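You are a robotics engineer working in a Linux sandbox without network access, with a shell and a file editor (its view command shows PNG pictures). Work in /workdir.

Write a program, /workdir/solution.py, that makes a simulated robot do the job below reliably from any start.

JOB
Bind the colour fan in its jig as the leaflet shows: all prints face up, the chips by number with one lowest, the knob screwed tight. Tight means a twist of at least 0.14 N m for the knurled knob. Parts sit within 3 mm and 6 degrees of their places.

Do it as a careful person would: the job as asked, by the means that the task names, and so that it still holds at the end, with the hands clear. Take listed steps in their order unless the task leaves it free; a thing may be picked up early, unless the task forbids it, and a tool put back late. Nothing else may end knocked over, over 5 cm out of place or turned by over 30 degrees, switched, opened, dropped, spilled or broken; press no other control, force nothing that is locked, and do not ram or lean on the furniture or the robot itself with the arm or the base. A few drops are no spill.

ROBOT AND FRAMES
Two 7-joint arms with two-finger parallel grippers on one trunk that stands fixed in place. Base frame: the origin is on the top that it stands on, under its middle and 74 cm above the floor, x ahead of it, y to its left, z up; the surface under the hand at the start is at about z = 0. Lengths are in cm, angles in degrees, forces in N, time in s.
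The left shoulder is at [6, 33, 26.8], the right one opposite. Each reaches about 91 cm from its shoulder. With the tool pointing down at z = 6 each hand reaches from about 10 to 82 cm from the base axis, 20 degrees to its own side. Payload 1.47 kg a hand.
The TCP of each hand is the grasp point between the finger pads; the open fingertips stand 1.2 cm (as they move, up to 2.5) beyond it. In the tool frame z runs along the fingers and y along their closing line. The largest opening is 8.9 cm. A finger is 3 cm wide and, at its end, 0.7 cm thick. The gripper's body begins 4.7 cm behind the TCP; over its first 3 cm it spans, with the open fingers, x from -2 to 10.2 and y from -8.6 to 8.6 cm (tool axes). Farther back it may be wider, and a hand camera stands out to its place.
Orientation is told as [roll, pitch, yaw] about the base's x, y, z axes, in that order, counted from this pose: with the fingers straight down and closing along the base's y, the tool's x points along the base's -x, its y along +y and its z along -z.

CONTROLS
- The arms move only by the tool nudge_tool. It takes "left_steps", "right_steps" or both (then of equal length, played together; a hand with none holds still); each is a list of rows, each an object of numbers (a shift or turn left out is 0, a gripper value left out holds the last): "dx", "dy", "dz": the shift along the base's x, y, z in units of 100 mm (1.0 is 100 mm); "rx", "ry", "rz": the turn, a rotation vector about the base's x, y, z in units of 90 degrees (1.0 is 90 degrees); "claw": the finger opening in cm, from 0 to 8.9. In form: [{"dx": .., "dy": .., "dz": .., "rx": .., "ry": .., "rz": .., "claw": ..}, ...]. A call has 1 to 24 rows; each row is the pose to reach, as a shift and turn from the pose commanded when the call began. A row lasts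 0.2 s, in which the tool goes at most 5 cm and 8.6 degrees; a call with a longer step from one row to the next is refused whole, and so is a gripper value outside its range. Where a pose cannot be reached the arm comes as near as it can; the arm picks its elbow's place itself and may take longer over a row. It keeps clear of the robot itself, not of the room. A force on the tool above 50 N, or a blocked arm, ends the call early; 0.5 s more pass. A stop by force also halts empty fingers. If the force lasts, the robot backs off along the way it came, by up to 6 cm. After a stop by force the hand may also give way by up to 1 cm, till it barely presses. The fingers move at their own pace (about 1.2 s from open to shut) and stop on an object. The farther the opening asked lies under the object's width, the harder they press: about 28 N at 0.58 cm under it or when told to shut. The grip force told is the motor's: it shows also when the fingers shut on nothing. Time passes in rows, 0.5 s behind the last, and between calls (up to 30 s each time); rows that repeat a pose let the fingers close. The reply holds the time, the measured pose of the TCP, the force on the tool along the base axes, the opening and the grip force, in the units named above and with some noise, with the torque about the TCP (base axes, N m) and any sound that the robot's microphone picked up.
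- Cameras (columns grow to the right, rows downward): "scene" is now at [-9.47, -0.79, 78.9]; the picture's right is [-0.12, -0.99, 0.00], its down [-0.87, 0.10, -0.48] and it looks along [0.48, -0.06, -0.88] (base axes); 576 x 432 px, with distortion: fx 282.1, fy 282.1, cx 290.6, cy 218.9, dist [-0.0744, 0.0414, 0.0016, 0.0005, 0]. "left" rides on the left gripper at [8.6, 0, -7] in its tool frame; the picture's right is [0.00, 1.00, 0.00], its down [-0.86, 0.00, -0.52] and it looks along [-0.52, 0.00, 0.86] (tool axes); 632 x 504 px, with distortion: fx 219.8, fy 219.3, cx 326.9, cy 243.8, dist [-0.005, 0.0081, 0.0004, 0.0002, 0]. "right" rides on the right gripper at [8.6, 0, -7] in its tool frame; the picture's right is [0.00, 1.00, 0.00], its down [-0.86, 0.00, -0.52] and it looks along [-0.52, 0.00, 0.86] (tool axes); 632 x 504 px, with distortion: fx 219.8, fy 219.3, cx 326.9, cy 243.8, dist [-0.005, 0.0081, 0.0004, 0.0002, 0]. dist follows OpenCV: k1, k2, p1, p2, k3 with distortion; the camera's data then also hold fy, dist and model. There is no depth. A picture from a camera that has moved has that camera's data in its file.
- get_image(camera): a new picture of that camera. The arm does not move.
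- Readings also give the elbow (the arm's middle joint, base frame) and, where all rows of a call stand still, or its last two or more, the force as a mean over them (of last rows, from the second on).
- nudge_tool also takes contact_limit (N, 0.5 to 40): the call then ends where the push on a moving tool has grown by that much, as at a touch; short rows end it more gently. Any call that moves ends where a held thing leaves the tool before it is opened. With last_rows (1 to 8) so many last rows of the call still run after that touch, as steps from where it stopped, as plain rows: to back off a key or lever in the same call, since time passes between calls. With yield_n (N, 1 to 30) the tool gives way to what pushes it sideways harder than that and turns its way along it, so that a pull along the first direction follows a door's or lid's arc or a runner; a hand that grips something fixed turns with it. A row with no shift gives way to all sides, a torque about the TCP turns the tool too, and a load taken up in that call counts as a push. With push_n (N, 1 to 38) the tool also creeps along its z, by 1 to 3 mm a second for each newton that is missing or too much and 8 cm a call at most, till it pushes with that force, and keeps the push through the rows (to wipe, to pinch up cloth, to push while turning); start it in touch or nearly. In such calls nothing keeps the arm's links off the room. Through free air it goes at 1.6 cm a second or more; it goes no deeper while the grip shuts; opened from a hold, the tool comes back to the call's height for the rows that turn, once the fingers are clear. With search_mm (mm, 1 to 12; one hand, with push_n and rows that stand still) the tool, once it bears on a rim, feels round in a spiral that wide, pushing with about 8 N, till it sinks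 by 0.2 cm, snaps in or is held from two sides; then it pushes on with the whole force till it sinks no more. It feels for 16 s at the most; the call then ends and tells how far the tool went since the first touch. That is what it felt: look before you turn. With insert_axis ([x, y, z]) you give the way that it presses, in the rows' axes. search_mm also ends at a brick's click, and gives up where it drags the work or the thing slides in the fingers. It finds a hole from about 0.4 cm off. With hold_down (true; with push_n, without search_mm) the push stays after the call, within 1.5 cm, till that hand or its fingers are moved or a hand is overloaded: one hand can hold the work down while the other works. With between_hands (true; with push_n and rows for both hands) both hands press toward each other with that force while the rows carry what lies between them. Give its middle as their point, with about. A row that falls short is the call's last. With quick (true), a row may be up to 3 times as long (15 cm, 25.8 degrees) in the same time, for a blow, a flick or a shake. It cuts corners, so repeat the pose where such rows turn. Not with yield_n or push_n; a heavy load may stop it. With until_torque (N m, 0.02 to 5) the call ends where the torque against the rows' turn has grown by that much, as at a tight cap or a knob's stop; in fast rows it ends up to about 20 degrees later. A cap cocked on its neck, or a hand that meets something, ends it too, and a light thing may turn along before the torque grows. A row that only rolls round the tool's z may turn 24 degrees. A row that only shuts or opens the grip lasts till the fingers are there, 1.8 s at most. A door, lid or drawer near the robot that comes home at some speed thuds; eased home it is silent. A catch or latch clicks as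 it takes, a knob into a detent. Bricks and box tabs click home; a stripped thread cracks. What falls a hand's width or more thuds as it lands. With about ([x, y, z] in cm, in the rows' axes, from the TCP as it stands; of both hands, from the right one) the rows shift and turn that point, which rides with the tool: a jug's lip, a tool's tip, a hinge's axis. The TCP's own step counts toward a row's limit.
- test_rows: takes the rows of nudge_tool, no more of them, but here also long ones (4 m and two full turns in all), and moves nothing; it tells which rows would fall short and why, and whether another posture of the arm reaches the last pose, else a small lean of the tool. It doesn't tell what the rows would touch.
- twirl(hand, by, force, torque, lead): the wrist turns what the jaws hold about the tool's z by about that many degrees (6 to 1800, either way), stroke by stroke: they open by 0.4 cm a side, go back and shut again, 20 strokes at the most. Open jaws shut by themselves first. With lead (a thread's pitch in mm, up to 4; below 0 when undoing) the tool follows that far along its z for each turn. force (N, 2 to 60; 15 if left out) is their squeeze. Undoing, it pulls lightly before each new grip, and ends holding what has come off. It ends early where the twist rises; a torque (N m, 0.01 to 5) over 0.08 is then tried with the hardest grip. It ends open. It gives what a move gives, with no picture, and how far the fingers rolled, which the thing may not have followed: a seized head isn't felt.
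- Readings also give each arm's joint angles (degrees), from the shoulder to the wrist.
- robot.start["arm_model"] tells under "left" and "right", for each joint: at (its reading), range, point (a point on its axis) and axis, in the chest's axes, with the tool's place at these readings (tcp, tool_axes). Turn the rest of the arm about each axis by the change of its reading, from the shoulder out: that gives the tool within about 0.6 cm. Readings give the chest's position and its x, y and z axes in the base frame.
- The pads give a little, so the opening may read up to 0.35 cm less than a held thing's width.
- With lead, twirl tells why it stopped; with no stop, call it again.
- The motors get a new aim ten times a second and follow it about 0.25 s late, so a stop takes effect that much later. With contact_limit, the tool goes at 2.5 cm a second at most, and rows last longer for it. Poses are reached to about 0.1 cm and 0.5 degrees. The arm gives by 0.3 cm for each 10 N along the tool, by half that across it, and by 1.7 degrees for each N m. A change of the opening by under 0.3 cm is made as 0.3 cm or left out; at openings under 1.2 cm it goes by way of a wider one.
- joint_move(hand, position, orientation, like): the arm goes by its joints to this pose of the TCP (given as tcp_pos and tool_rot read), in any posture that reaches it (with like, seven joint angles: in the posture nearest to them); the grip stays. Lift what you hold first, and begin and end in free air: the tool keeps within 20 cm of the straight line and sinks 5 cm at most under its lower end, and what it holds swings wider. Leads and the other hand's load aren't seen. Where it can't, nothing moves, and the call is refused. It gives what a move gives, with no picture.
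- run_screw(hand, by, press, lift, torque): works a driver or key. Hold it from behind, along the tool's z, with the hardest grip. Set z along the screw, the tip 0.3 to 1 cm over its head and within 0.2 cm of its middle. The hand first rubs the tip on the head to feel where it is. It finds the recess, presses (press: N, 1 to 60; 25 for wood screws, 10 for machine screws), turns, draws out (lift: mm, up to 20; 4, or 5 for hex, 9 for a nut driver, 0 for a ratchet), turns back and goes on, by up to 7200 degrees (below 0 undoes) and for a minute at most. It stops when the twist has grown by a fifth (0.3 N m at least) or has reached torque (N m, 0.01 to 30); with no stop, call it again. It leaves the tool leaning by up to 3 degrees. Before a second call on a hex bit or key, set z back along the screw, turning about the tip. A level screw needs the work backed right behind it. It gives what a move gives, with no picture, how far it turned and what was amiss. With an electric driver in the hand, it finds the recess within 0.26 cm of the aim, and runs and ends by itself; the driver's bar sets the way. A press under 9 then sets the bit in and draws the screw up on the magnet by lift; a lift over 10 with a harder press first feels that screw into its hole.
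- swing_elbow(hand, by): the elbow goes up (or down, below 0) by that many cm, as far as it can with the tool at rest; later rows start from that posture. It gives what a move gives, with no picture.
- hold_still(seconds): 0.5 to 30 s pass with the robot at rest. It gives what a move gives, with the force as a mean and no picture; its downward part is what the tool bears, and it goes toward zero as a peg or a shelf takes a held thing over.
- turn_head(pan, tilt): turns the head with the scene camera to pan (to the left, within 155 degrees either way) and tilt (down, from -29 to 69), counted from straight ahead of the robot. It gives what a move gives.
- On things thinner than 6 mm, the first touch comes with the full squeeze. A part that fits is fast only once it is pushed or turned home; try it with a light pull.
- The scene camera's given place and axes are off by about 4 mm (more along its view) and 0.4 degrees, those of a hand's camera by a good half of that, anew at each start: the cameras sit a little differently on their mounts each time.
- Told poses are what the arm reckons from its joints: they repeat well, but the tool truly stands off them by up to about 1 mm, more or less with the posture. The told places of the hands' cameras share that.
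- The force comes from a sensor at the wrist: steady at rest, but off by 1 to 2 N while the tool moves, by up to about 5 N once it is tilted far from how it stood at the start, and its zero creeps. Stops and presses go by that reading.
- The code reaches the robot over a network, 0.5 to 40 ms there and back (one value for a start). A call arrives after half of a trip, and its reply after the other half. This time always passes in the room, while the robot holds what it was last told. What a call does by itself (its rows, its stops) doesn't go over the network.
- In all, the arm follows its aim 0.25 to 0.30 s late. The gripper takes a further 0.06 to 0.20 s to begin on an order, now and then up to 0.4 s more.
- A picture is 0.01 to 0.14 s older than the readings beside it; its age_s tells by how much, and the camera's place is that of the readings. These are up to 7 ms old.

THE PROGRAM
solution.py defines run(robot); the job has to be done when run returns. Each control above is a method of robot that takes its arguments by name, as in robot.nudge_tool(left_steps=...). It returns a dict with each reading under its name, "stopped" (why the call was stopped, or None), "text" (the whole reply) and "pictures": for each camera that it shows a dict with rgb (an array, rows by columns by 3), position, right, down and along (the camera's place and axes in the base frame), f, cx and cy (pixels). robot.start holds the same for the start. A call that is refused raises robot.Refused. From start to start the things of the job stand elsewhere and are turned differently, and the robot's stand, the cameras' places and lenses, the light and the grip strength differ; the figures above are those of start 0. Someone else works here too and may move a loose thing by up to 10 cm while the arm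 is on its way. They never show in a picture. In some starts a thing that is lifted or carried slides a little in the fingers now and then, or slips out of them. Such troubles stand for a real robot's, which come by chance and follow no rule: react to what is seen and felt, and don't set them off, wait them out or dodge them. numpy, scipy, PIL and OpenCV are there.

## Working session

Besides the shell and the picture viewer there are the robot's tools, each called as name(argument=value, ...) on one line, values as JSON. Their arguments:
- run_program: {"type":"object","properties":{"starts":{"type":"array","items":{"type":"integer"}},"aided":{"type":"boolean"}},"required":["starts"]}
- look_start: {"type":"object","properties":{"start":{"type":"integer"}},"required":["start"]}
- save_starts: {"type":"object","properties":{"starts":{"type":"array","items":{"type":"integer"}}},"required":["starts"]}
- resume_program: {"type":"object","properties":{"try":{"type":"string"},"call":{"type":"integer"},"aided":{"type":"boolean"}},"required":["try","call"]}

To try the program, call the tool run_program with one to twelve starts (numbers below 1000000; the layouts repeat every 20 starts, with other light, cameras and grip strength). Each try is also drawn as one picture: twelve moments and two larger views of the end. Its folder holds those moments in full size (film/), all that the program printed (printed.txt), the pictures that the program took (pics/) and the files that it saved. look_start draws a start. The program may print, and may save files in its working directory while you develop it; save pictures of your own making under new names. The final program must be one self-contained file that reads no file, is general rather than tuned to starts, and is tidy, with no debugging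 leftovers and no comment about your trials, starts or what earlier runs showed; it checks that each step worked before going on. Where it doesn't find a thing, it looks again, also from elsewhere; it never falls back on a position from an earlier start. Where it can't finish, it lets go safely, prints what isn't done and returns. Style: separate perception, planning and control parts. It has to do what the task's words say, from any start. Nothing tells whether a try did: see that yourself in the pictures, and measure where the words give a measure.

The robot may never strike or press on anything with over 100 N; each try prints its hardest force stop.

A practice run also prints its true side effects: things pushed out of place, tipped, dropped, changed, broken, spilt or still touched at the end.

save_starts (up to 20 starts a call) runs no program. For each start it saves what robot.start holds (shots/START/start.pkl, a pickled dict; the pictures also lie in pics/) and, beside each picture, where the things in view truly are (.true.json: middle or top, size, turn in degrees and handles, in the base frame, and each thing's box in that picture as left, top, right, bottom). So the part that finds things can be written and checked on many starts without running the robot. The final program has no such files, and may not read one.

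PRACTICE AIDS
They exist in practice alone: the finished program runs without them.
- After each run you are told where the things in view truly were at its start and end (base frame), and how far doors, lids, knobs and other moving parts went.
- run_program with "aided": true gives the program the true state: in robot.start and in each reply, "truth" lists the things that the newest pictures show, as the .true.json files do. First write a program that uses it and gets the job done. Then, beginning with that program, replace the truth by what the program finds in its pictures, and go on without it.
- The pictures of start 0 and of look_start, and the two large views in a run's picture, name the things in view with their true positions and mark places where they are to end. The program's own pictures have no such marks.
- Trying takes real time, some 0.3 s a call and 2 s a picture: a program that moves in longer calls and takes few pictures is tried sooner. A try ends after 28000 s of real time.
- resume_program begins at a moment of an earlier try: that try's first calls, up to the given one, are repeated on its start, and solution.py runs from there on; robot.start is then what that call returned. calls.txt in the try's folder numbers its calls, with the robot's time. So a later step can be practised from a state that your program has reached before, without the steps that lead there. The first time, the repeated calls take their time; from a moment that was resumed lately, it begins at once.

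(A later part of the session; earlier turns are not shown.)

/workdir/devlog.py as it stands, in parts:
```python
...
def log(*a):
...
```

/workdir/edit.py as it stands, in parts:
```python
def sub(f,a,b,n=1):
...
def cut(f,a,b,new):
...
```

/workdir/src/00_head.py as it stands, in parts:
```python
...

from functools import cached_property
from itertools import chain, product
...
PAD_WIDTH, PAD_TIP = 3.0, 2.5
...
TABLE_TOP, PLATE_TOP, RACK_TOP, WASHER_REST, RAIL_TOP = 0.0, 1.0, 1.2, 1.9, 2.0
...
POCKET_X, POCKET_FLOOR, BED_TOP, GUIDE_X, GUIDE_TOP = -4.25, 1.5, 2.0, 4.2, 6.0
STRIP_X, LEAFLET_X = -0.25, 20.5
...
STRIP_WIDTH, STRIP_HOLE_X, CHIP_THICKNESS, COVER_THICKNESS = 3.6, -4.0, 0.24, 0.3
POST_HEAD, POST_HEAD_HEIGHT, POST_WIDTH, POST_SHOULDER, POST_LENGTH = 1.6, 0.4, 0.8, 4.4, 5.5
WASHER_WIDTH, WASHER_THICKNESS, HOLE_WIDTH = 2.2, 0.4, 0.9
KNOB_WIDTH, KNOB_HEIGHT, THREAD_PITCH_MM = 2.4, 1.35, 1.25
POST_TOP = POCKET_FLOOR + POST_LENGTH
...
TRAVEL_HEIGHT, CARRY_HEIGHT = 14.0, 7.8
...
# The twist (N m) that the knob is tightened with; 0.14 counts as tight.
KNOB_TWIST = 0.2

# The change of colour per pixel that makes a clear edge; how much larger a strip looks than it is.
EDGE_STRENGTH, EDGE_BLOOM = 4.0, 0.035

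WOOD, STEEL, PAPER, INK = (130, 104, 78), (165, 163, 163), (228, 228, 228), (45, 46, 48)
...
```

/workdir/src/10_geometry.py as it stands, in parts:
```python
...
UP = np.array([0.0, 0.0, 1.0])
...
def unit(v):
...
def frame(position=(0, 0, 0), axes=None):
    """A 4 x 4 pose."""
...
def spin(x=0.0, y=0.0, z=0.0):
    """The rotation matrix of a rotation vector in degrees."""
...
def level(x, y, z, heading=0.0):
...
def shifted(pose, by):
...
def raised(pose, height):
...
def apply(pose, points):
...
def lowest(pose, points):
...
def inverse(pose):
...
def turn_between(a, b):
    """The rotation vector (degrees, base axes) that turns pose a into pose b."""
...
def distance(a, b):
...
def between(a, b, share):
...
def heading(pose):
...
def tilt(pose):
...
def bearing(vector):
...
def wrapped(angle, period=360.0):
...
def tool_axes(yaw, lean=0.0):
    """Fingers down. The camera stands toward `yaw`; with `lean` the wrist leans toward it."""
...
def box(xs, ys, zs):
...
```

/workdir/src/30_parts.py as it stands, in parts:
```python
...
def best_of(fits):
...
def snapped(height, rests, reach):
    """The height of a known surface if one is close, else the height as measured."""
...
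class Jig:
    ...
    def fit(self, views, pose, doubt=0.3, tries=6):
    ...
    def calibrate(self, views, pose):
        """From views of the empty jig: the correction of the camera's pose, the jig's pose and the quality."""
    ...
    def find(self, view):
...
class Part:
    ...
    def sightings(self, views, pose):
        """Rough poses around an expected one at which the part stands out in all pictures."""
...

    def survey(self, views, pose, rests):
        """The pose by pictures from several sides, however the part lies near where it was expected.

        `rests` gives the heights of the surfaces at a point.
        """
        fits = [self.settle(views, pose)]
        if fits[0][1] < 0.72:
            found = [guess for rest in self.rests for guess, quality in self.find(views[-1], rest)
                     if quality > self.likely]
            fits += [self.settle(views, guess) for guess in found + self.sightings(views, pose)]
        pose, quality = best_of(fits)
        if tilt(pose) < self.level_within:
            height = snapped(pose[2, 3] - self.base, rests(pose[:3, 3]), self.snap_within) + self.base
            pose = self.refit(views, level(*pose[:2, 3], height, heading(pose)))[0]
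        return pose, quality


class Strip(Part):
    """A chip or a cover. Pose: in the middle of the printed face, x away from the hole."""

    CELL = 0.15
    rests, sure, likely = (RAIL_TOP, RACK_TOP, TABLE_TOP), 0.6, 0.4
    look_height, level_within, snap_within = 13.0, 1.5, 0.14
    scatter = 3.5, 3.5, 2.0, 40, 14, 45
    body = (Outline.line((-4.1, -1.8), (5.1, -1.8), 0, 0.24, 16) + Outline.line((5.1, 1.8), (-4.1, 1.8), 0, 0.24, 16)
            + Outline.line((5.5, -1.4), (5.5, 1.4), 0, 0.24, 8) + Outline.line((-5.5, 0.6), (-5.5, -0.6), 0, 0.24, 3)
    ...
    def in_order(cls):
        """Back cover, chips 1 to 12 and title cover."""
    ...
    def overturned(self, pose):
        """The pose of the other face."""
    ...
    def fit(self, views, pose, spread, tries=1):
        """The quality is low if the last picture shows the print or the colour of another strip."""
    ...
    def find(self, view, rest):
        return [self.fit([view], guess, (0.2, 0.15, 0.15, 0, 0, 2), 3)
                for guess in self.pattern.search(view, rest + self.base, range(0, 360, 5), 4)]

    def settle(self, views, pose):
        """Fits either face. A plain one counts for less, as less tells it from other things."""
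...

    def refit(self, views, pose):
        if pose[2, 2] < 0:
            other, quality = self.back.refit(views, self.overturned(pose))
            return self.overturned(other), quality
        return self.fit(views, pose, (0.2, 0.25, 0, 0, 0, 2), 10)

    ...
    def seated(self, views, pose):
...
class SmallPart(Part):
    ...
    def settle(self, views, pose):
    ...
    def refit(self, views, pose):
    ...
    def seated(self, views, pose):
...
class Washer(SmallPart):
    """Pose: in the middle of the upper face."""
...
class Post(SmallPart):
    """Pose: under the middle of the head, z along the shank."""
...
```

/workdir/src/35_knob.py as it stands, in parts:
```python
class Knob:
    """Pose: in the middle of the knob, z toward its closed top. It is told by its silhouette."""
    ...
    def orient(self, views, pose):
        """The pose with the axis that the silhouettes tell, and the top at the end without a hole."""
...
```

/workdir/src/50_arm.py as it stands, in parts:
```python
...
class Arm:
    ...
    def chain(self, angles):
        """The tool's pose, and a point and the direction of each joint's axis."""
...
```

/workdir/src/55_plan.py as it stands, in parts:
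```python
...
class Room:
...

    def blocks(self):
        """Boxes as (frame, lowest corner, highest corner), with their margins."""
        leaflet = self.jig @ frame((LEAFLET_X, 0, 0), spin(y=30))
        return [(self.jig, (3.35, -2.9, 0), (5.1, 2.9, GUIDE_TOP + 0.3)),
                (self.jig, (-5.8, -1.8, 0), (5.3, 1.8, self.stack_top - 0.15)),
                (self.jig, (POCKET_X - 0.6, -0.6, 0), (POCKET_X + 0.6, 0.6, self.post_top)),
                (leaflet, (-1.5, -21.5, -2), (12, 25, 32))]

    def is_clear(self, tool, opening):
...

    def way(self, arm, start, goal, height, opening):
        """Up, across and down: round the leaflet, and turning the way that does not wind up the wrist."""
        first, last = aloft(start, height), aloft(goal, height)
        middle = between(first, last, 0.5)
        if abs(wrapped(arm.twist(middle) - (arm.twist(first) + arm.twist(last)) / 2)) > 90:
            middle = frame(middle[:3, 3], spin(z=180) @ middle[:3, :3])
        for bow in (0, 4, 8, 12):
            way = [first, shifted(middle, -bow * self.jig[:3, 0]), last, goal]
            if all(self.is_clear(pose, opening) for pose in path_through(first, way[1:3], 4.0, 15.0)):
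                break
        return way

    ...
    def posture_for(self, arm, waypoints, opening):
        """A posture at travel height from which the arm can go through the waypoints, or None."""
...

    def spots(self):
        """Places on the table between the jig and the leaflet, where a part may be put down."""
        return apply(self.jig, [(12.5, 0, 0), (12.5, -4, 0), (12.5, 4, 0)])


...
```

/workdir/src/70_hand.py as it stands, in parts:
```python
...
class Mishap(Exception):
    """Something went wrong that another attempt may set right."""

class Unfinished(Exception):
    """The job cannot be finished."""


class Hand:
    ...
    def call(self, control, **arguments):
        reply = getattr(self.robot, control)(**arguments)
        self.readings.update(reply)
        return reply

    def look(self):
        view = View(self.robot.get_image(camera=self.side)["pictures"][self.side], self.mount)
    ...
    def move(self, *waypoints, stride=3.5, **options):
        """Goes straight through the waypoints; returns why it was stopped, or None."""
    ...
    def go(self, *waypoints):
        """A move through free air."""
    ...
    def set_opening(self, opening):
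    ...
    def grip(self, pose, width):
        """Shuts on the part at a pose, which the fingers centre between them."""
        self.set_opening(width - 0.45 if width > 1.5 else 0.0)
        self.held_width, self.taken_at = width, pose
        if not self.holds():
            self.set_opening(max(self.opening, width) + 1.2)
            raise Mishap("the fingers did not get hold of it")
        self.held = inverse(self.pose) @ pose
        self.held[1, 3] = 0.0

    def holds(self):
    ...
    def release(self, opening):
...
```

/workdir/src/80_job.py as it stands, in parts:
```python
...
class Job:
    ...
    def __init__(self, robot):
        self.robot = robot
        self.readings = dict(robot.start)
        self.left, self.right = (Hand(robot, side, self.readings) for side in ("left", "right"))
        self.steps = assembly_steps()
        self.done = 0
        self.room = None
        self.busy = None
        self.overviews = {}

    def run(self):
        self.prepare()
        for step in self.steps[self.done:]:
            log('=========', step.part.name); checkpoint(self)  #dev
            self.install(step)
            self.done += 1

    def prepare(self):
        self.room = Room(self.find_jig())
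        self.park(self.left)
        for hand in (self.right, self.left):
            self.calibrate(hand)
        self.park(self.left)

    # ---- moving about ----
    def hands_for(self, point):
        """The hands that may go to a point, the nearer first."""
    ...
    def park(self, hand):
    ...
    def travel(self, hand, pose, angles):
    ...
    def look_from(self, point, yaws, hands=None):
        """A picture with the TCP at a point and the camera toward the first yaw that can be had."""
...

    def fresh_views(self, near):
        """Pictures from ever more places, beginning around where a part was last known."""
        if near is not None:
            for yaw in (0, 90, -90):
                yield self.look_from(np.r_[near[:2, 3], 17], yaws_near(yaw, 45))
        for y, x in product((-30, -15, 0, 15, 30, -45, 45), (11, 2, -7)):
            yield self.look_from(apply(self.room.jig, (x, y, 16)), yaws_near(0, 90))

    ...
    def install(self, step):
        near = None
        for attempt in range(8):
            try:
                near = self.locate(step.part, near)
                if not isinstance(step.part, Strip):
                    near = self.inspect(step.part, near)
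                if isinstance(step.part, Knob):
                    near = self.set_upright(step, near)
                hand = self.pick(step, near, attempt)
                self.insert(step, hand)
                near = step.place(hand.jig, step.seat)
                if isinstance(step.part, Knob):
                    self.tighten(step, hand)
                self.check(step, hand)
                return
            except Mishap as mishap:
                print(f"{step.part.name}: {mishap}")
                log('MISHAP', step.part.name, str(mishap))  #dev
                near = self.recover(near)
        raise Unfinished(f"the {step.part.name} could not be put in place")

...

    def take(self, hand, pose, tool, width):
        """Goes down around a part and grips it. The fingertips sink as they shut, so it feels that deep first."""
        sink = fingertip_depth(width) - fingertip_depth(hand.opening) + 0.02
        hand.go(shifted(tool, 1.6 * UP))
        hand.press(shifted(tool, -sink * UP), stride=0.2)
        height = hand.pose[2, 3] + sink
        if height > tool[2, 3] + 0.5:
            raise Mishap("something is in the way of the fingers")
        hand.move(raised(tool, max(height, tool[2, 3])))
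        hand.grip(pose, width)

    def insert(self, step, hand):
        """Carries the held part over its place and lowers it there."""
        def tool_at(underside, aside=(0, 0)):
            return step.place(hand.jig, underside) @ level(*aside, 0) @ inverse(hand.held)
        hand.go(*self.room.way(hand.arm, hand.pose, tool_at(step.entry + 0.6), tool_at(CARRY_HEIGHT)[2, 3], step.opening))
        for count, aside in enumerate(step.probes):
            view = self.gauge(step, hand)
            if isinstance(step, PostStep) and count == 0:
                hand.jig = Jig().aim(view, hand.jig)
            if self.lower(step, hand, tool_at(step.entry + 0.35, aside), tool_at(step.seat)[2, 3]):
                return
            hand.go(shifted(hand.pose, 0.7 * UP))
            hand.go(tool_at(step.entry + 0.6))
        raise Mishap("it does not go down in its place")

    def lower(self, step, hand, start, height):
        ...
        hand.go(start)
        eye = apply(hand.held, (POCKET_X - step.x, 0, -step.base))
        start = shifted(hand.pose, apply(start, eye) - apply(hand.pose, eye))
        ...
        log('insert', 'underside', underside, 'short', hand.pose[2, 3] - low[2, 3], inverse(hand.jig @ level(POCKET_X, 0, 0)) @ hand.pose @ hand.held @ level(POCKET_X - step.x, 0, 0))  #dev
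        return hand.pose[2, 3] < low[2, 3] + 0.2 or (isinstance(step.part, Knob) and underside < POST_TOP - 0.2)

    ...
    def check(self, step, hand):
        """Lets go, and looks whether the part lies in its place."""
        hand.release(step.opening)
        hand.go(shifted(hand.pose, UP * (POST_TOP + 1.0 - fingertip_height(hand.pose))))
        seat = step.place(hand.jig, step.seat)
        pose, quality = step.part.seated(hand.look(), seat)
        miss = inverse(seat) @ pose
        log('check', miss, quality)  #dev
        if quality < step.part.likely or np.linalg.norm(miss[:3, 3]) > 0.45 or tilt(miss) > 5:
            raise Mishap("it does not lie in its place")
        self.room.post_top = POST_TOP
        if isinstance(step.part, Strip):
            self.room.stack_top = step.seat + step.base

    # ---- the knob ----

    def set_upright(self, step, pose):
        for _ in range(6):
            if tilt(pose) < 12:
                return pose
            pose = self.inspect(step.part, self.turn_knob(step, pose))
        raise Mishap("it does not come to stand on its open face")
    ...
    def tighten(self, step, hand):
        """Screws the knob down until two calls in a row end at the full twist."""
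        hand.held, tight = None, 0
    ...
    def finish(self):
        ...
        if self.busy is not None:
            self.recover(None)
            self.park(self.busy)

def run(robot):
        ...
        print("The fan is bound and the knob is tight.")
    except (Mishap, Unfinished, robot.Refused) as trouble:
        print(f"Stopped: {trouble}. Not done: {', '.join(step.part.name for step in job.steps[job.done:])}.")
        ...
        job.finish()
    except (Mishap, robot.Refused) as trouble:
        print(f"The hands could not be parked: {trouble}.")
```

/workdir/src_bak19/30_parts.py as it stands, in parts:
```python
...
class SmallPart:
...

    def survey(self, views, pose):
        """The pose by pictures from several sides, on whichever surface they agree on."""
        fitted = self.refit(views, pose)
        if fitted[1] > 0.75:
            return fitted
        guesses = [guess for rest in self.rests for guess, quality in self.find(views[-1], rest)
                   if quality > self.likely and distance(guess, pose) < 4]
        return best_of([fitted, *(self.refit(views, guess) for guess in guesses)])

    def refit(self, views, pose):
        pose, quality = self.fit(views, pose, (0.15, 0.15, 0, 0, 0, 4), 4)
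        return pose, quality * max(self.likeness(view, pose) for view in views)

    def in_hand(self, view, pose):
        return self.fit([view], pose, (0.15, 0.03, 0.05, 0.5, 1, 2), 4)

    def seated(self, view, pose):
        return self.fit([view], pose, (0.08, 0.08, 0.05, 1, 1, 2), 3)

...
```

```bash
cd /workdir && python3 - <<'E'
from edit import *
# ---- perception: bedding is a step of its own
cut('30_parts.py','    def survey(self, views, pose, rests):','class Strip(Part)','''    def survey(self, views, pose):
        """The pose by pictures from several sides, however the part lies near where it was expected."""
        fits = [self.settle(views, pose)]
        if fits[0][1] < 0.72:
            found = [guess for rest in self.rests for guess, quality in self.find(views[-1], rest)
                     if quality > self.likely]
            fits += [self.settle(views, guess) for guess in found + self.sightings(views, pose)]
        return best_of(fits)

    def bedded(self, views, pose, rests):
        """A nearly level pose made level, on the surface close beneath it."""
        if tilt(pose) > self.level_within:
            return pose
        height = snapped(pose[2, 3] - self.base, rests, self.snap_within) + self.base
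        return self.refit(views, level(*pose[:2, 3], height, heading(pose)))[0]


''')
sub('30_parts.py','self.fit([view], guess, (0.2, 0.15, 0.15, 0, 0, 2), 3)','self.fit([view], guess, (0.2, 0.15, 0, 0, 0, 2), 3)')
cut('35_knob.py','    def survey','    def refit','''    def survey(self, views, pose):
        """The pose by pictures from several sides."""
        fits = [self.orient(views, pose)]
        if fits[0][1] < self.sure:
            fits += [self.orient(views, guess) for guess, _ in self.find(views[-1], RACK_TOP)]
        return best_of(fits)

    def bedded(self, views, pose, rests):
        """A pose set on the surface close beneath it, and made level if it nearly is."""
        if tilt(pose) < 10:
            pose = frame(pose[:3, 3])
        underside = lowest(pose, self.hull)
        return shifted(pose, UP * (snapped(underside, rests, 0.4) - underside))

''')
# ---- planning
sub('55_plan.py','''                (self.jig, (-5.8, -1.8, 0), (5.3, 1.8, self.stack_top - 0.15)),
''','''                (self.jig, (-7.5, -5.5, -1), (7.5, 5.5, PLATE_TOP - 0.35)),
                (self.jig, (-5.8, -1.8, 0), (5.3, 1.8, self.stack_top - 0.15)),
''')
cut('55_plan.py','    def way(','        middle = between','''    def way(self, arm, start, goal, load, opening):
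        """Up, across and down: round the leaflet, and turning the way that does not wind up the wrist.

        `load` lists the corners of what is carried, in the tool frame.
        """
        height = CARRY_HEIGHT + max(pose[2, 3] - lowest(pose, load) for pose in (start, goal))
        first, last = aloft(start, height), aloft(goal, height)
''')
cut('55_plan.py','    def spots(self):',None,'''    def rests(self, part, pose):
        """The heights of what may be under a part."""
        x, y, _ = apply(inverse(self.jig), pose[:3, 3])
        return (PLATE_TOP, POCKET_FLOOR, self.stack_top) if abs(x) < 7.5 and abs(y) < 5.5 else part.rests

    def spots(self):
        """Places on the table between the jig and the leaflet, where a part may be put down."""
        return apply(self.jig, [(12.5, 0, 0), (12.5, -3, 0), (12.5, 3, 0)])

    def escapes(self, pose):
        """Shifts that may drag a part free: along the jig if it lies beside it, else down its slope."""
        x, y, _ = apply(inverse(self.jig), pose[:3, 3])
        ahead, outward = self.jig[:3, 0], self.jig[:3, 1] * np.sign(y)
        shifts = [6 * ahead] * bool(x < 10) + [-6 * ahead] * bool(x > -5) + [-3 * outward, 2.5 * outward]
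        downhill = pose[:3, 2] * np.sign(pose[2, 2]) * (1, 1, 0)
        if np.linalg.norm(downhill) > 0.15:
            shifts.insert(2 if abs(x) < 9 and abs(y) < 9 else 0, 3 * unit(downhill))
        return shifts


def aloft(pose, height=TRAVEL_HEIGHT):
    return raised(pose, max(pose[2, 3], height))


def pinch(point, yaw=0.0, lean=0.0):
    """The tool's pose with the fingertips' middle over a point and their lowest corner level with it."""
    axes = tool_axes(yaw, lean)
    return frame(point + UP * PAD_WIDTH / 2 * abs(np.sin(np.radians(lean))) - PAD_TIP * axes[:, 2], axes)


def fingertip_height(tool):
    return lowest(tool, box((-PAD_WIDTH / 2, PAD_WIDTH / 2), (0,), (PAD_TIP,)))


def yaws_near(yaw, step):
    return [yaw + turn for turn in sorted(range(step - 180, 181, step), key=abs)]


def rolled(choices, by):
    """The choices with the first few moved to the end, so that each attempt begins with another."""
    choices = list(choices)
    by %= max(len(choices), 1)
    return choices[by:] + choices[:by]


class Step:
    """How one part is taken and where it goes.

    `seat` is the height of the part's underside in the jig and `entry` that of the first thing it has
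    to pass on its way down. `probes` are the shifts with which it is offered, one after the other.
    `drops_home` tells whether it is well placed even if it has fallen there.
    """

    x, entry, drops_home = POCKET_X, POST_TOP, True
    probes = 0.2 * np.array([(0, 0), (0, 0), (1, 0), (-1, 0), (0, 1), (0, -1)])

    def __init__(self, part, width, seat):
        self.part, self.width, self.seat = part, width, seat
        self.opening = width + 1.5

    def place(self, jig, underside):
        return jig @ level(self.x, 0, underside + self.part.base)

    def is_home(self, jig, pose):
        miss = inverse(self.place(jig, self.seat)) @ pose
        return np.linalg.norm(miss[:2, 3]) < 0.35 and abs(miss[2, 3]) < 0.3 and tilt(miss) < 5

    def grasps(self, pose, attempt):
        """Pairs of the part's pose and the tool's pose in it, fit to put it in its place; the best first."""
        for yaw in rolled((0, 90, -45, 45, -90, 180, 135, -135), attempt) if tilt(pose) < 12 else ():
            yield level(*pose[:3, 3], yaw), pinch((0, 0, self.reach - self.part.base))

    def turns(self, pose):
        """Ways to make the part lie better: the tool's pose to take it, the tool's lean to let it go,
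        and how far it will then fall toward the camera's side."""
        return ()

    def transfers(self, pose, spots):
        """Pairs of tool poses, to take the part by one of its turns and to let it go at one of the spots."""
        for spot, yaw, (take, lean, fall) in product(spots, (90, -90, 60, -60, 120, -120, 0, 180), self.turns(pose)):
            leave = frame(axes=tool_axes(yaw, lean))
            part = leave @ inverse(take) @ pose
            lift = -min(lowest(part, self.part.hull), fingertip_height(leave))
            yield take, shifted(leave, np.r_[spot[:2] - part[:2, 3], lift] - spin(z=yaw) @ (fall, 0, 0))

    def presses(self, pose):
        """Poses of the shut fingers that bear on the part, as low as they may come when they drag it."""
        corners = apply(pose, self.part.hull)
        for yaw in yaws_near(0, 90):
            yield pinch(np.r_[corners.mean(0)[:2], corners[:, 2].min() + 0.3], yaw)


class StripStep(Step):
    x = STRIP_X

    def __init__(self, strip, seat):
        super().__init__(strip, STRIP_WIDTH, seat)

    def is_home(self, jig, pose):
        return super().is_home(jig, pose) and abs(wrapped(heading(pose) - heading(jig))) < 5

    def grips(self, face, stations, leans):
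        """Grips across a strip, in the frame of its upper face, that keep the lower finger off the ground.

        Only on the rails do the fingers reach below it: elsewhere another strip may lie there.
        """
        slope = abs(face[2, 1])
        ground = min(lowest(face, self.part.hull), RAIL_TOP + COVER_THICKNESS)
        on_rails = tilt(face) < 0.1 and abs(ground - RAIL_TOP) < 0.01
        for along, turn, lean in product(stations, (0, 180), leans):
            edge = lowest(face, box((along,), (-1.8, 1.8), (-self.part.base,)))
            if slope < 0.7 and edge - 1.45 * slope > ground - 0.25:
                dip = 0.18 + 0.012 * abs(lean) if on_rails else 0.03
                yield pinch((along, 0, -self.part.base - dip), turn, lean), lean

    def grasps(self, pose, attempt):
        if pose[2, 2] > 0:
            for grip, _ in self.grips(pose, rolled((0.5, -0.7, 1.7), attempt), (0, 12, 20, 28, -15)):
                yield pose, grip

    def turns(self, pose):
        """A strip is moved to a free spot. If it is face down, it is stood on its end past upright."""
        if pose[2, 2] > 0:
            for grip, lean in self.grips(pose, (0, 2, -2, 3.5, -3.5), (0, -20, 20)):
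                yield pose @ grip, lean, 0.0
            return
        face = self.part.overturned(pose)
        for along in (3.6, -3.6):
            for grip, _ in self.grips(face, (along,), (-55,)):
                if grip[0, 2] * along < 0:
                    yield face @ grip, 55, 3.6
        for grip, lean in self.grips(face, (0, 2, -2, 3.5, -3.5), (0, -20, 20)):
            yield face @ grip, lean, 0.0

    def presses(self, pose):
        """On the middle of its face, or on its upper edge if it stands steeply."""
        across = unit(np.cross(UP, pose[:3, 0]))
        upper_edge = STRIP_WIDTH / 2 * np.sign(pose[2, 1]) * pose[:3, 1] @ across
        middle = np.r_[pose[:2, 3], lowest(pose, self.part.hull) + self.part.base]
        for aside, turn in product(sorted(np.arange(-1.2, 1.3, 0.2), key=abs), (90, -90, 0, 180)):
            if abs(pose[2, 1]) < 0.7 or (turn % 180 and abs(aside - upper_edge) < 1.25):
                yield pinch(middle + aside * across, heading(pose) + turn)


class PostStep(Step):
    entry, drops_home = BED_TOP, False
    probes = 0.1 * np.array([(0, 0), (0, 0), (1, 0), (-1, 0), (0, 1), (0, -1), (1, 1), (-1, -1), (1, -1), (-1, 1),
                             (2, 0), (-2, 0)])

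    def __init__(self):
        super().__init__(Post(), POST_WIDTH, POCKET_FLOOR)
        self.opening = 3.0

    def grasps(self, pose, attempt):
        yaws = rolled(yaws_near(wrapped(heading(pose), 90), 90), attempt) if tilt(pose) < 10 else ()
        for lean, yaw in product((0, 15), yaws):
            yield level(*pose[:3, 3], yaw), pinch((0, 0, 2.5), 0, lean)

    def turns(self, pose):
        """A fallen post is taken with the hand leaning toward its tip, and stood on its head."""
        slope = tilt(pose)
        lean = max(-0.62 * slope, -58)
        for along in (3.2, 2.6, 4.0):
            take = pinch(apply(pose, (0, 0, along)) - 0.5 * UP, bearing(-pose[:3, 2]), lean)
            yield take, min(lean + slope, 34), 0.0


class WasherStep(Step):
    reach = -0.1

    def __init__(self, seat):
        super().__init__(Washer(), WASHER_WIDTH, seat)


class KnobStep(Step):
    reach, drops_home = 0.25, False

    def __init__(self, seat):
        super().__init__(Knob(), KNOB_WIDTH, seat)

    def turns(self, pose):
        """The hand takes the knob leaning one way and lets it go leaning the other; it then tips onto
        the nearest face. One that lies upside down comes to lie on its side first."""
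        slope = tilt(pose)
        lean, aside = (22, -0.2) if slope > 135 else (12, 0.95)
        for yaw in yaws_near(0, 30) if slope > 168 else [bearing(pose[:3, 2])]:
            tips = np.r_[pose[:2, 3], lowest(pose, self.part.hull) + 0.15] + spin(z=yaw) @ (aside, 0, 0)
            yield pinch(tips, yaw, lean), max(lean - slope, -58), 0.0


def assembly_steps():
    steps, height = [PostStep()], BED_TOP
    for strip in Strip.in_order():
        steps.append(StripStep(strip, height))
        height += strip.base
    return steps + [WasherStep(height), KnobStep(height + WASHER_THICKNESS)]


''')
# ---- hand
sub('70_hand.py','''class Unfinished''','''class Miss(Mishap):
    """The fingers did not get hold of a part."""


class Unfinished''')
sub('70_hand.py','raise Mishap("the fingers did not get hold of it")','raise Miss("the fingers did not get hold of it")')
sub('70_hand.py','''        reply = getattr(self.robot, control)(**arguments)
''','''        try:
            reply = getattr(self.robot, control)(**arguments)
        except self.robot.Refused as refusal:
            raise Mishap(f"the {self.side} arm refused a move ({refusal})") from refusal
''')
# ---- job
sub('80_job.py','''        self.busy = None
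        self.overviews = {}
''','''        self.busy = None
        self.overviews = {}
        self.last_seen = None
''')
cut('80_job.py','    def fresh_views','    def take(','''    def overview(self, x, y):
        """A picture from over a place (from the jig), which is kept for the search of later parts."""
        view = self.look_from(apply(self.room.jig, (x, y, 17)), yaws_near(0, 90))
        if view is not None:
            self.overviews[x, y] = view
        return view

    def guesses(self, part):
        """Poses at which a part may be, the likeliest first, each with whether it is plainly seen there."""
        if self.last_seen is not None:
            yield self.last_seen, False
        places = [(x, y * side) for x, y in ((-3, 21), (6, 27), (9, 0), (11, 14), (-7, 12), (-7, 33), (13, 36), (3, 45))
                  for side in ((-1, 1) if y else (1,))]
        at_hand = list(self.overviews.values()) if self.last_seen is None else []
        for views in chain([at_hand], ([self.overview(*place)] for place in places)):
            doubtful = []
            for rest, view in product(part.rests, filter(None, views)):
                pose, quality = best_of(part.find(view, rest))
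                log('locate', part.name, view.number, pose, quality)  #dev
                if quality > 0.7:
                    yield pose, rest == RAIL_TOP and self.last_seen is None
                elif quality > part.likely:
                    doubtful.append((pose, quality))
            if doubtful:
                yield best_of(doubtful)[0], False
        for y, x in product((0, -10, 10, -20, 20, -30, 30, -40, 40), (3, -5, 12)):
            yield self.room.jig @ level(x, y, RAIL_TOP), False

    def locate(self, part):
        """How a part lies. Only one that is plainly seen on its rails needs no closer look."""
        searched = []
        for guess, plain in self.guesses(part):
            if plain:
                return guess
            if all(distance(guess, other) > 3 for other in searched):
                searched.append(guess)
                pose, quality = self.inspect(part, guess)
                if quality > part.likely and distance(pose, raised(guess, pose[2, 3])) > 3.5:
                    pose, quality = self.inspect(part, pose)
                if quality > part.sure:
                    return pose
        raise Unfinished(f"the {part.name} is not to be found")

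    def inspect(self, part, guess):
        """The pose of a part near a guess, by pictures from several sides, and its quality."""
        point = guess[:3, 3] + UP * part.look_height
        views = list(filter(None, [self.look_from(point, yaws_near(yaw, 35)) for yaw in (70, -70, 0)]))
        if not views:
            return guess, 0.0
        pose, quality = part.survey(views, guess)
        log('inspect', part.name, guess, '->', pose, quality)  #dev
        return part.bedded(views, pose, self.room.rests(part, pose)), quality

    # ---- one step ----

    def install(self, step):
        self.last_seen, mishaps, misses = None, 0, 0
        for _ in range(ATTEMPTS):
            try:
                pose = self.last_seen = self.locate(step.part)
                if step.drops_home and step.is_home(self.room.jig, pose):
                    return
                if misses >= 3 and self.drag(step, pose, mishaps):
                    misses = 0
                elif self.put_in(step, pose, mishaps):
                    return
                elif not self.turn(step, pose) and not self.drag(step, pose, mishaps):
                    raise Unfinished(f"no hand can take the {step.part.name} where it lies")
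            except Mishap as mishap:
                print(f"{step.part.name}: {mishap}")
                log('MISHAP', step.part.name, str(mishap))  #dev
                mishaps, misses = mishaps + 1, misses + 1 if isinstance(mishap, Miss) else 0
                self.recover(step)
        raise Unfinished(f"the {step.part.name} could not be put in place")

    def recover(self, step):
        """Frees the busy hand, and notes where its part is to be looked for."""
        hand = self.busy
        if hand is None or hand.held is None:
            return
        with suppress(Mishap):
            if hand.holds():
                self.put_back(step, hand)
        pose, hand.held = hand.pose @ hand.held, None
        seat = step.place(hand.jig, step.seat)
        if distance(raised(pose, 0), raised(seat, 0)) < 1:
            self.last_seen = seat
        else:
            self.last_seen = raised(between(pose, hand.taken_at, 3 / max(distance(pose, hand.taken_at), 3)), RAIL_TOP)
        hand.set_opening(max(hand.opening, step.width + 1.2))

    def put_back(self, step, hand):
        """Lowers what the hand holds to where it was taken."""
        above = shifted(hand.taken_at @ inverse(hand.held), UP)
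        hand.move(*self.way(step, hand, above))
        hand.press(shifted(above, -1.3 * UP))

    def way(self, step, hand, goal):
        return self.room.way(hand.arm, hand.pose, goal, apply(hand.held, step.part.hull), step.opening)

    def fetch(self, step, hand, pose, take, leave):
        """Takes the part with the tool at `take`, if the arm can go on to `leave`; tells whether it can."""
        if not (self.room.is_clear(take, step.opening) and self.room.is_clear(leave, step.opening)):
            return False
        way = self.room.way(hand.arm, take, leave, apply(inverse(take) @ pose, step.part.hull), step.opening)
        angles = self.room.posture_for(hand.arm, [take, *way], step.opening)
        if angles is None:
            return False
        log('fetch', hand.side, pose, 'take', take, 'leave', leave)  #dev
        hand.set_opening(step.opening)
        self.travel(hand, shifted(take, 4.5 * UP), angles)
        fitted, quality = step.part.refit([hand.look()], pose)
        log('confirm', step.part.name, pose, '->', fitted, quality)  #dev
        if quality < step.part.likely:
            raise Mishap("it is not where it was seen")
        correction = level(*fitted[:2, 3], 0, turn_between(pose, fitted)[2]) @ level(*-pose[:2, 3], 0)
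        self.take(hand, correction @ pose, correction @ take, step.width)
        return True

    def put_in(self, step, pose, attempt):
        """Takes the part to its place, if it lies fit for that; tells whether it did."""
        for hand, (variant, grip) in product(self.hands_for(pose[:3, 3]), step.grasps(pose, attempt)):
            if self.fetch(step, hand, variant, variant @ grip, step.place(hand.jig, step.seat + 0.6) @ grip):
                if isinstance(step, KnobStep):
                    self.unscrew(step, hand)
                self.insert(step, hand)
                self.last_seen = step.place(hand.jig, step.seat)
                if isinstance(step, KnobStep):
                    self.tighten(hand)
                self.check(step, hand)
                return True
        return False

    def turn(self, step, pose):
        """Puts the part down at a free spot so that it lies better, if it can be taken; tells whether it did."""
        for (take, leave), hand in product(step.transfers(pose, self.room.spots()), self.hands_for(pose[:3, 3])):
            if self.fetch(step, hand, pose, take, leave):
                hand.go(*self.way(step, hand, shifted(leave, UP)))
                hand.press(shifted(leave, -0.4 * UP))
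                self.last_seen = raised(hand.pose @ hand.held, PLATE_TOP)
                hand.release(step.opening)
                hand.go(shifted(hand.pose, 5 * UP))
                return True
        return False

    def drag(self, step, pose, attempt):
        """Bears lightly on the part with the fingertips and draws it to where it may be taken."""
        for press, shift, hand in product(step.presses(pose), rolled(self.room.escapes(pose), attempt // 3),
                                          self.hands_for(pose[:3, 3])):
            angles = self.room.posture_for(hand.arm, [press, shifted(press, shift / 2), shifted(press, shift)], 0.0)
            if angles is not None:
                log('drag', hand.side, press, shift)  #dev
                hand.set_opening(0.0)
                self.travel(hand, shifted(press, UP * (np.ptp(apply(pose, step.part.hull)[:, 2]) + 0.5)), angles)
                hand.press(shifted(press, -0.5 * UP), stride=0.25)
                hand.move(shifted(hand.pose, shift), stride=0.28, push_n=DRAG_FORCE)
                hand.go(shifted(hand.pose, 3 * UP))
                hand.set_opening(step.opening)
                self.last_seen = raised(shifted(pose, shift), RAIL_TOP)
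                return True
        return False

''')
sub('80_job.py','raise Mishap("something is in the way of the fingers")','raise Miss("something is in the way of the fingers")')
sub('80_job.py','hand.go(*self.room.way(hand.arm, hand.pose, tool_at(step.entry + 0.6), tool_at(CARRY_HEIGHT)[2, 3], step.opening))','hand.go(*self.way(step, hand, tool_at(step.entry + 0.6)))')
sub('80_job.py','(POCKET_X - step.x, 0, -step.base)','(POCKET_X - step.x, 0, -step.part.base)')
sub('80_job.py','(isinstance(step.part, Knob) and underside','(isinstance(step, KnobStep) and underside')
cut('80_job.py','        seat = step.place(hand.jig, step.seat)\n        pose, quality = step.part.seated','        """Screws the knob down','''        seat = step.place(hand.jig, step.seat)
        pose, quality = step.part.seated([hand.look()], seat)
        log('check', inverse(seat) @ pose, quality)  #dev
        if quality < step.part.likely or not step.is_home(hand.jig, pose):
            pose, quality = self.inspect(step.part, seat)
        if quality < step.part.likely or not step.is_home(hand.jig, pose):
            raise Mishap("it does not lie in its place")

    # ---- the knob ----

    def unscrew(self, step, hand):
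        """Frees the held knob from the post, if that is where it was taken."""
        if distance(hand.taken_at, step.place(hand.jig, step.seat)) < 1.3:
            hand.call("twirl", hand=hand.side, by=-1800, lead=-THREAD_PITCH_MM, force=30)

    def tighten(self, hand):
''')
sub('80_job.py','''            self.install(step)
''','''            self.install(step)
            self.room.add(step)
''')
sub('80_job.py','            self.recover(None)\n','            self.recover(self.steps[min(self.done, len(self.steps) - 1)])\n')
sub('80_job.py','''        self.busy = None
        self.overviews[hand.side] = hand.look()
''','''        self.busy = None
''')
sub('80_job.py','''        self.park(self.left)
        for hand in (self.right, self.left):
            self.calibrate(hand)
        self.park(self.left)
''','''        self.park(self.left)
        for hand in (self.right, self.left):
            self.calibrate(hand)
''')
sub('80_job.py','except (Mishap, Unfinished, robot.Refused) as','except (Mishap, Unfinished) as')
sub('80_job.py','except (Mishap, robot.Refused) as','except Mishap as')
sub('55_plan.py','''    def blocks(self):''','''    def add(self, step):
        """Notes that a part is in its place."""
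        self.post_top = POST_TOP
        if isinstance(step, StripStep):
            self.stack_top = step.seat + step.part.base

    def blocks(self):''')
sub('00_head.py','from functools','from contextlib import suppress\nfrom functools')
sub('00_head.py','''KNOB_TWIST = 0.2
''','''KNOB_TWIST = 0.2

# How often a part is handled before the job is given up; the push (N) with which it is dragged.
ATTEMPTS, DRAG_FORCE = 16, 4.0
''')
E
grep -n "thickness\|\.base\b" src/*.py | grep -v "self.base\|part.base" ; sed -n 1,60p t20.py
```

```text
src/30_parts.py:163:    def __init__(self, name, thickness, colour, layers=(), outline=body, ink=None, ink_corner=None):
src/30_parts.py:170:        self.hull = box((-5.5, 5.5), (-1.8, 1.8), (-thickness, 0))
src/30_parts.py:174:        self.back = self if ink is None else Strip(name, thickness, colour)
src/55_plan.py:270:        height += strip.base
from dev import *
JY={0:-6,1:4,2:-6,3:4,4:-6,5:-1,6:-1,7:4,8:-1,9:-6,10:-1,11:4,12:-6,13:9,14:4,15:-1,16:-1,17:-1,18:9,19:-1}
JX=[31,26,26,31,31,31,26,31,26,31,26,31,26,31,26,26,26,31,26,26]
steps=assembly_steps()
for s in range(20):
    d=pickle.load(open(f'shots/{s}/start.pkl','rb')); chest=frame(d['chest position'],np.array(d['chest axes']).T)
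    A={h:Arm(d['arm_model'][h],chest) for h in('left','right')}; T=truth(s); out=[]; J=level(JX[s],JY[s],0); R=Room(J); t0=time.time()
    for n,step in zip(['binding post']+TN+['nylon washer'],steps):
        if n not in T: continue
        t=T[n]; C=level(*t['centre'][:2],1.2 if 'post' in n else 2.25,t['yaw']+90); arm=A['left' if C[1,3]>JY[s] else 'right']; R.stack_top=max(min(step.seat,5.48),2)
        for k,(variant,grip) in enumerate(step.grasps(C,0)):
            tool, seated = variant @ grip, step.place(J, step.seat + 0.6) @ grip
            height = step.place(J, CARRY_HEIGHT)[2, 3] + grip[2, 3]
            q=R.posture_for(arm,[tool,*R.way(arm,tool,seated,height,step.opening)],step.opening)
            if q is not None: break
        else: k='X'
        out.append(k); R.post_top=7
    park=[R.posture_for(A[h],[frame((JX[s]+3,JY[s]+31*sd,16),tool_axes(0))],8.9) is not None for h,sd in(('left',1),('right',-1))]
    kt=[]
    for K in (frame((JX[s]+20.4,JY[s]-31.6,1.2),spin(z=8)@spin(y=90)),frame((JX[s]+12,JY[s]-37,1.2),spin(x=90)),frame((JX[s]+20,JY[s]-25,0.675),spin(x=180)),frame((JX[s]+12.5,JY[s],1.2),spin(x=-90))):
        for k,(take,leave) in enumerate(knob_turns(K,R.spots())):
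            if R.posture_for(A['right'],[take,*R.way(A["right"],take,leave,10.8,3.9)],3.9) is not None: break
        else: k='X'
        kt.append(k)
    print(s,*out,park,kt,'%.1f'%(time.time()-t0))
```

```bash
cd /workdir; ls; wc -l src/*.py; cat build.sh
```

```text
__pycache__
build.sh
dev.py
devlog.py
digits.txt
edit.py
expA.py
expB.py
expC.py
expD.py
expE.py
expF.py
expG.py
explib.py
geo.py
hl.sh
kin.py
kset.py
lg.py
m0.pkl
m0b.pkl
pics
runs
shots
sl.sh
solution.py
src
src_bak19
sset.pkl
sset.py
st.py
start0
t1.py
t10.py
t11.py
t12.py
t13.py
t14.py
t15.py
t16.py
t17.py
t18.py
t19.py
t2.py
t20.py
t21.py
t22.py
t23.py
t24.py
t25.py
t26.py
t27.py
t28.py
t29.py
t3.py
t30.py
t31.py
t32.py
t33.py
t34.py
t35.pkl
t35.py
t36.py
t4.py
t5.py
t6.py
t7.py
t8.py
t9.py
tools_montage.py
tr.py
v
v.py
vk.py
zoom.py
   78 src/00_head.py
  100 src/10_geometry.py
  326 src/20_view.py
  385 src/30_parts.py
   98 src/35_knob.py
   81 src/50_arm.py
  273 src/55_plan.py
  123 src/70_hand.py
  367 src/80_job.py
 1831 total
#!/bin/bash
# build.sh final | build.sh [extra files]
cd /workdir
if [ "$1" = final ]; then cat src/*.py | grep -v '#dev$' > solution.py
else cat src/*.py devlog.py "$@" > solution.py; fi
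python3 -m py_compile solution.py
```

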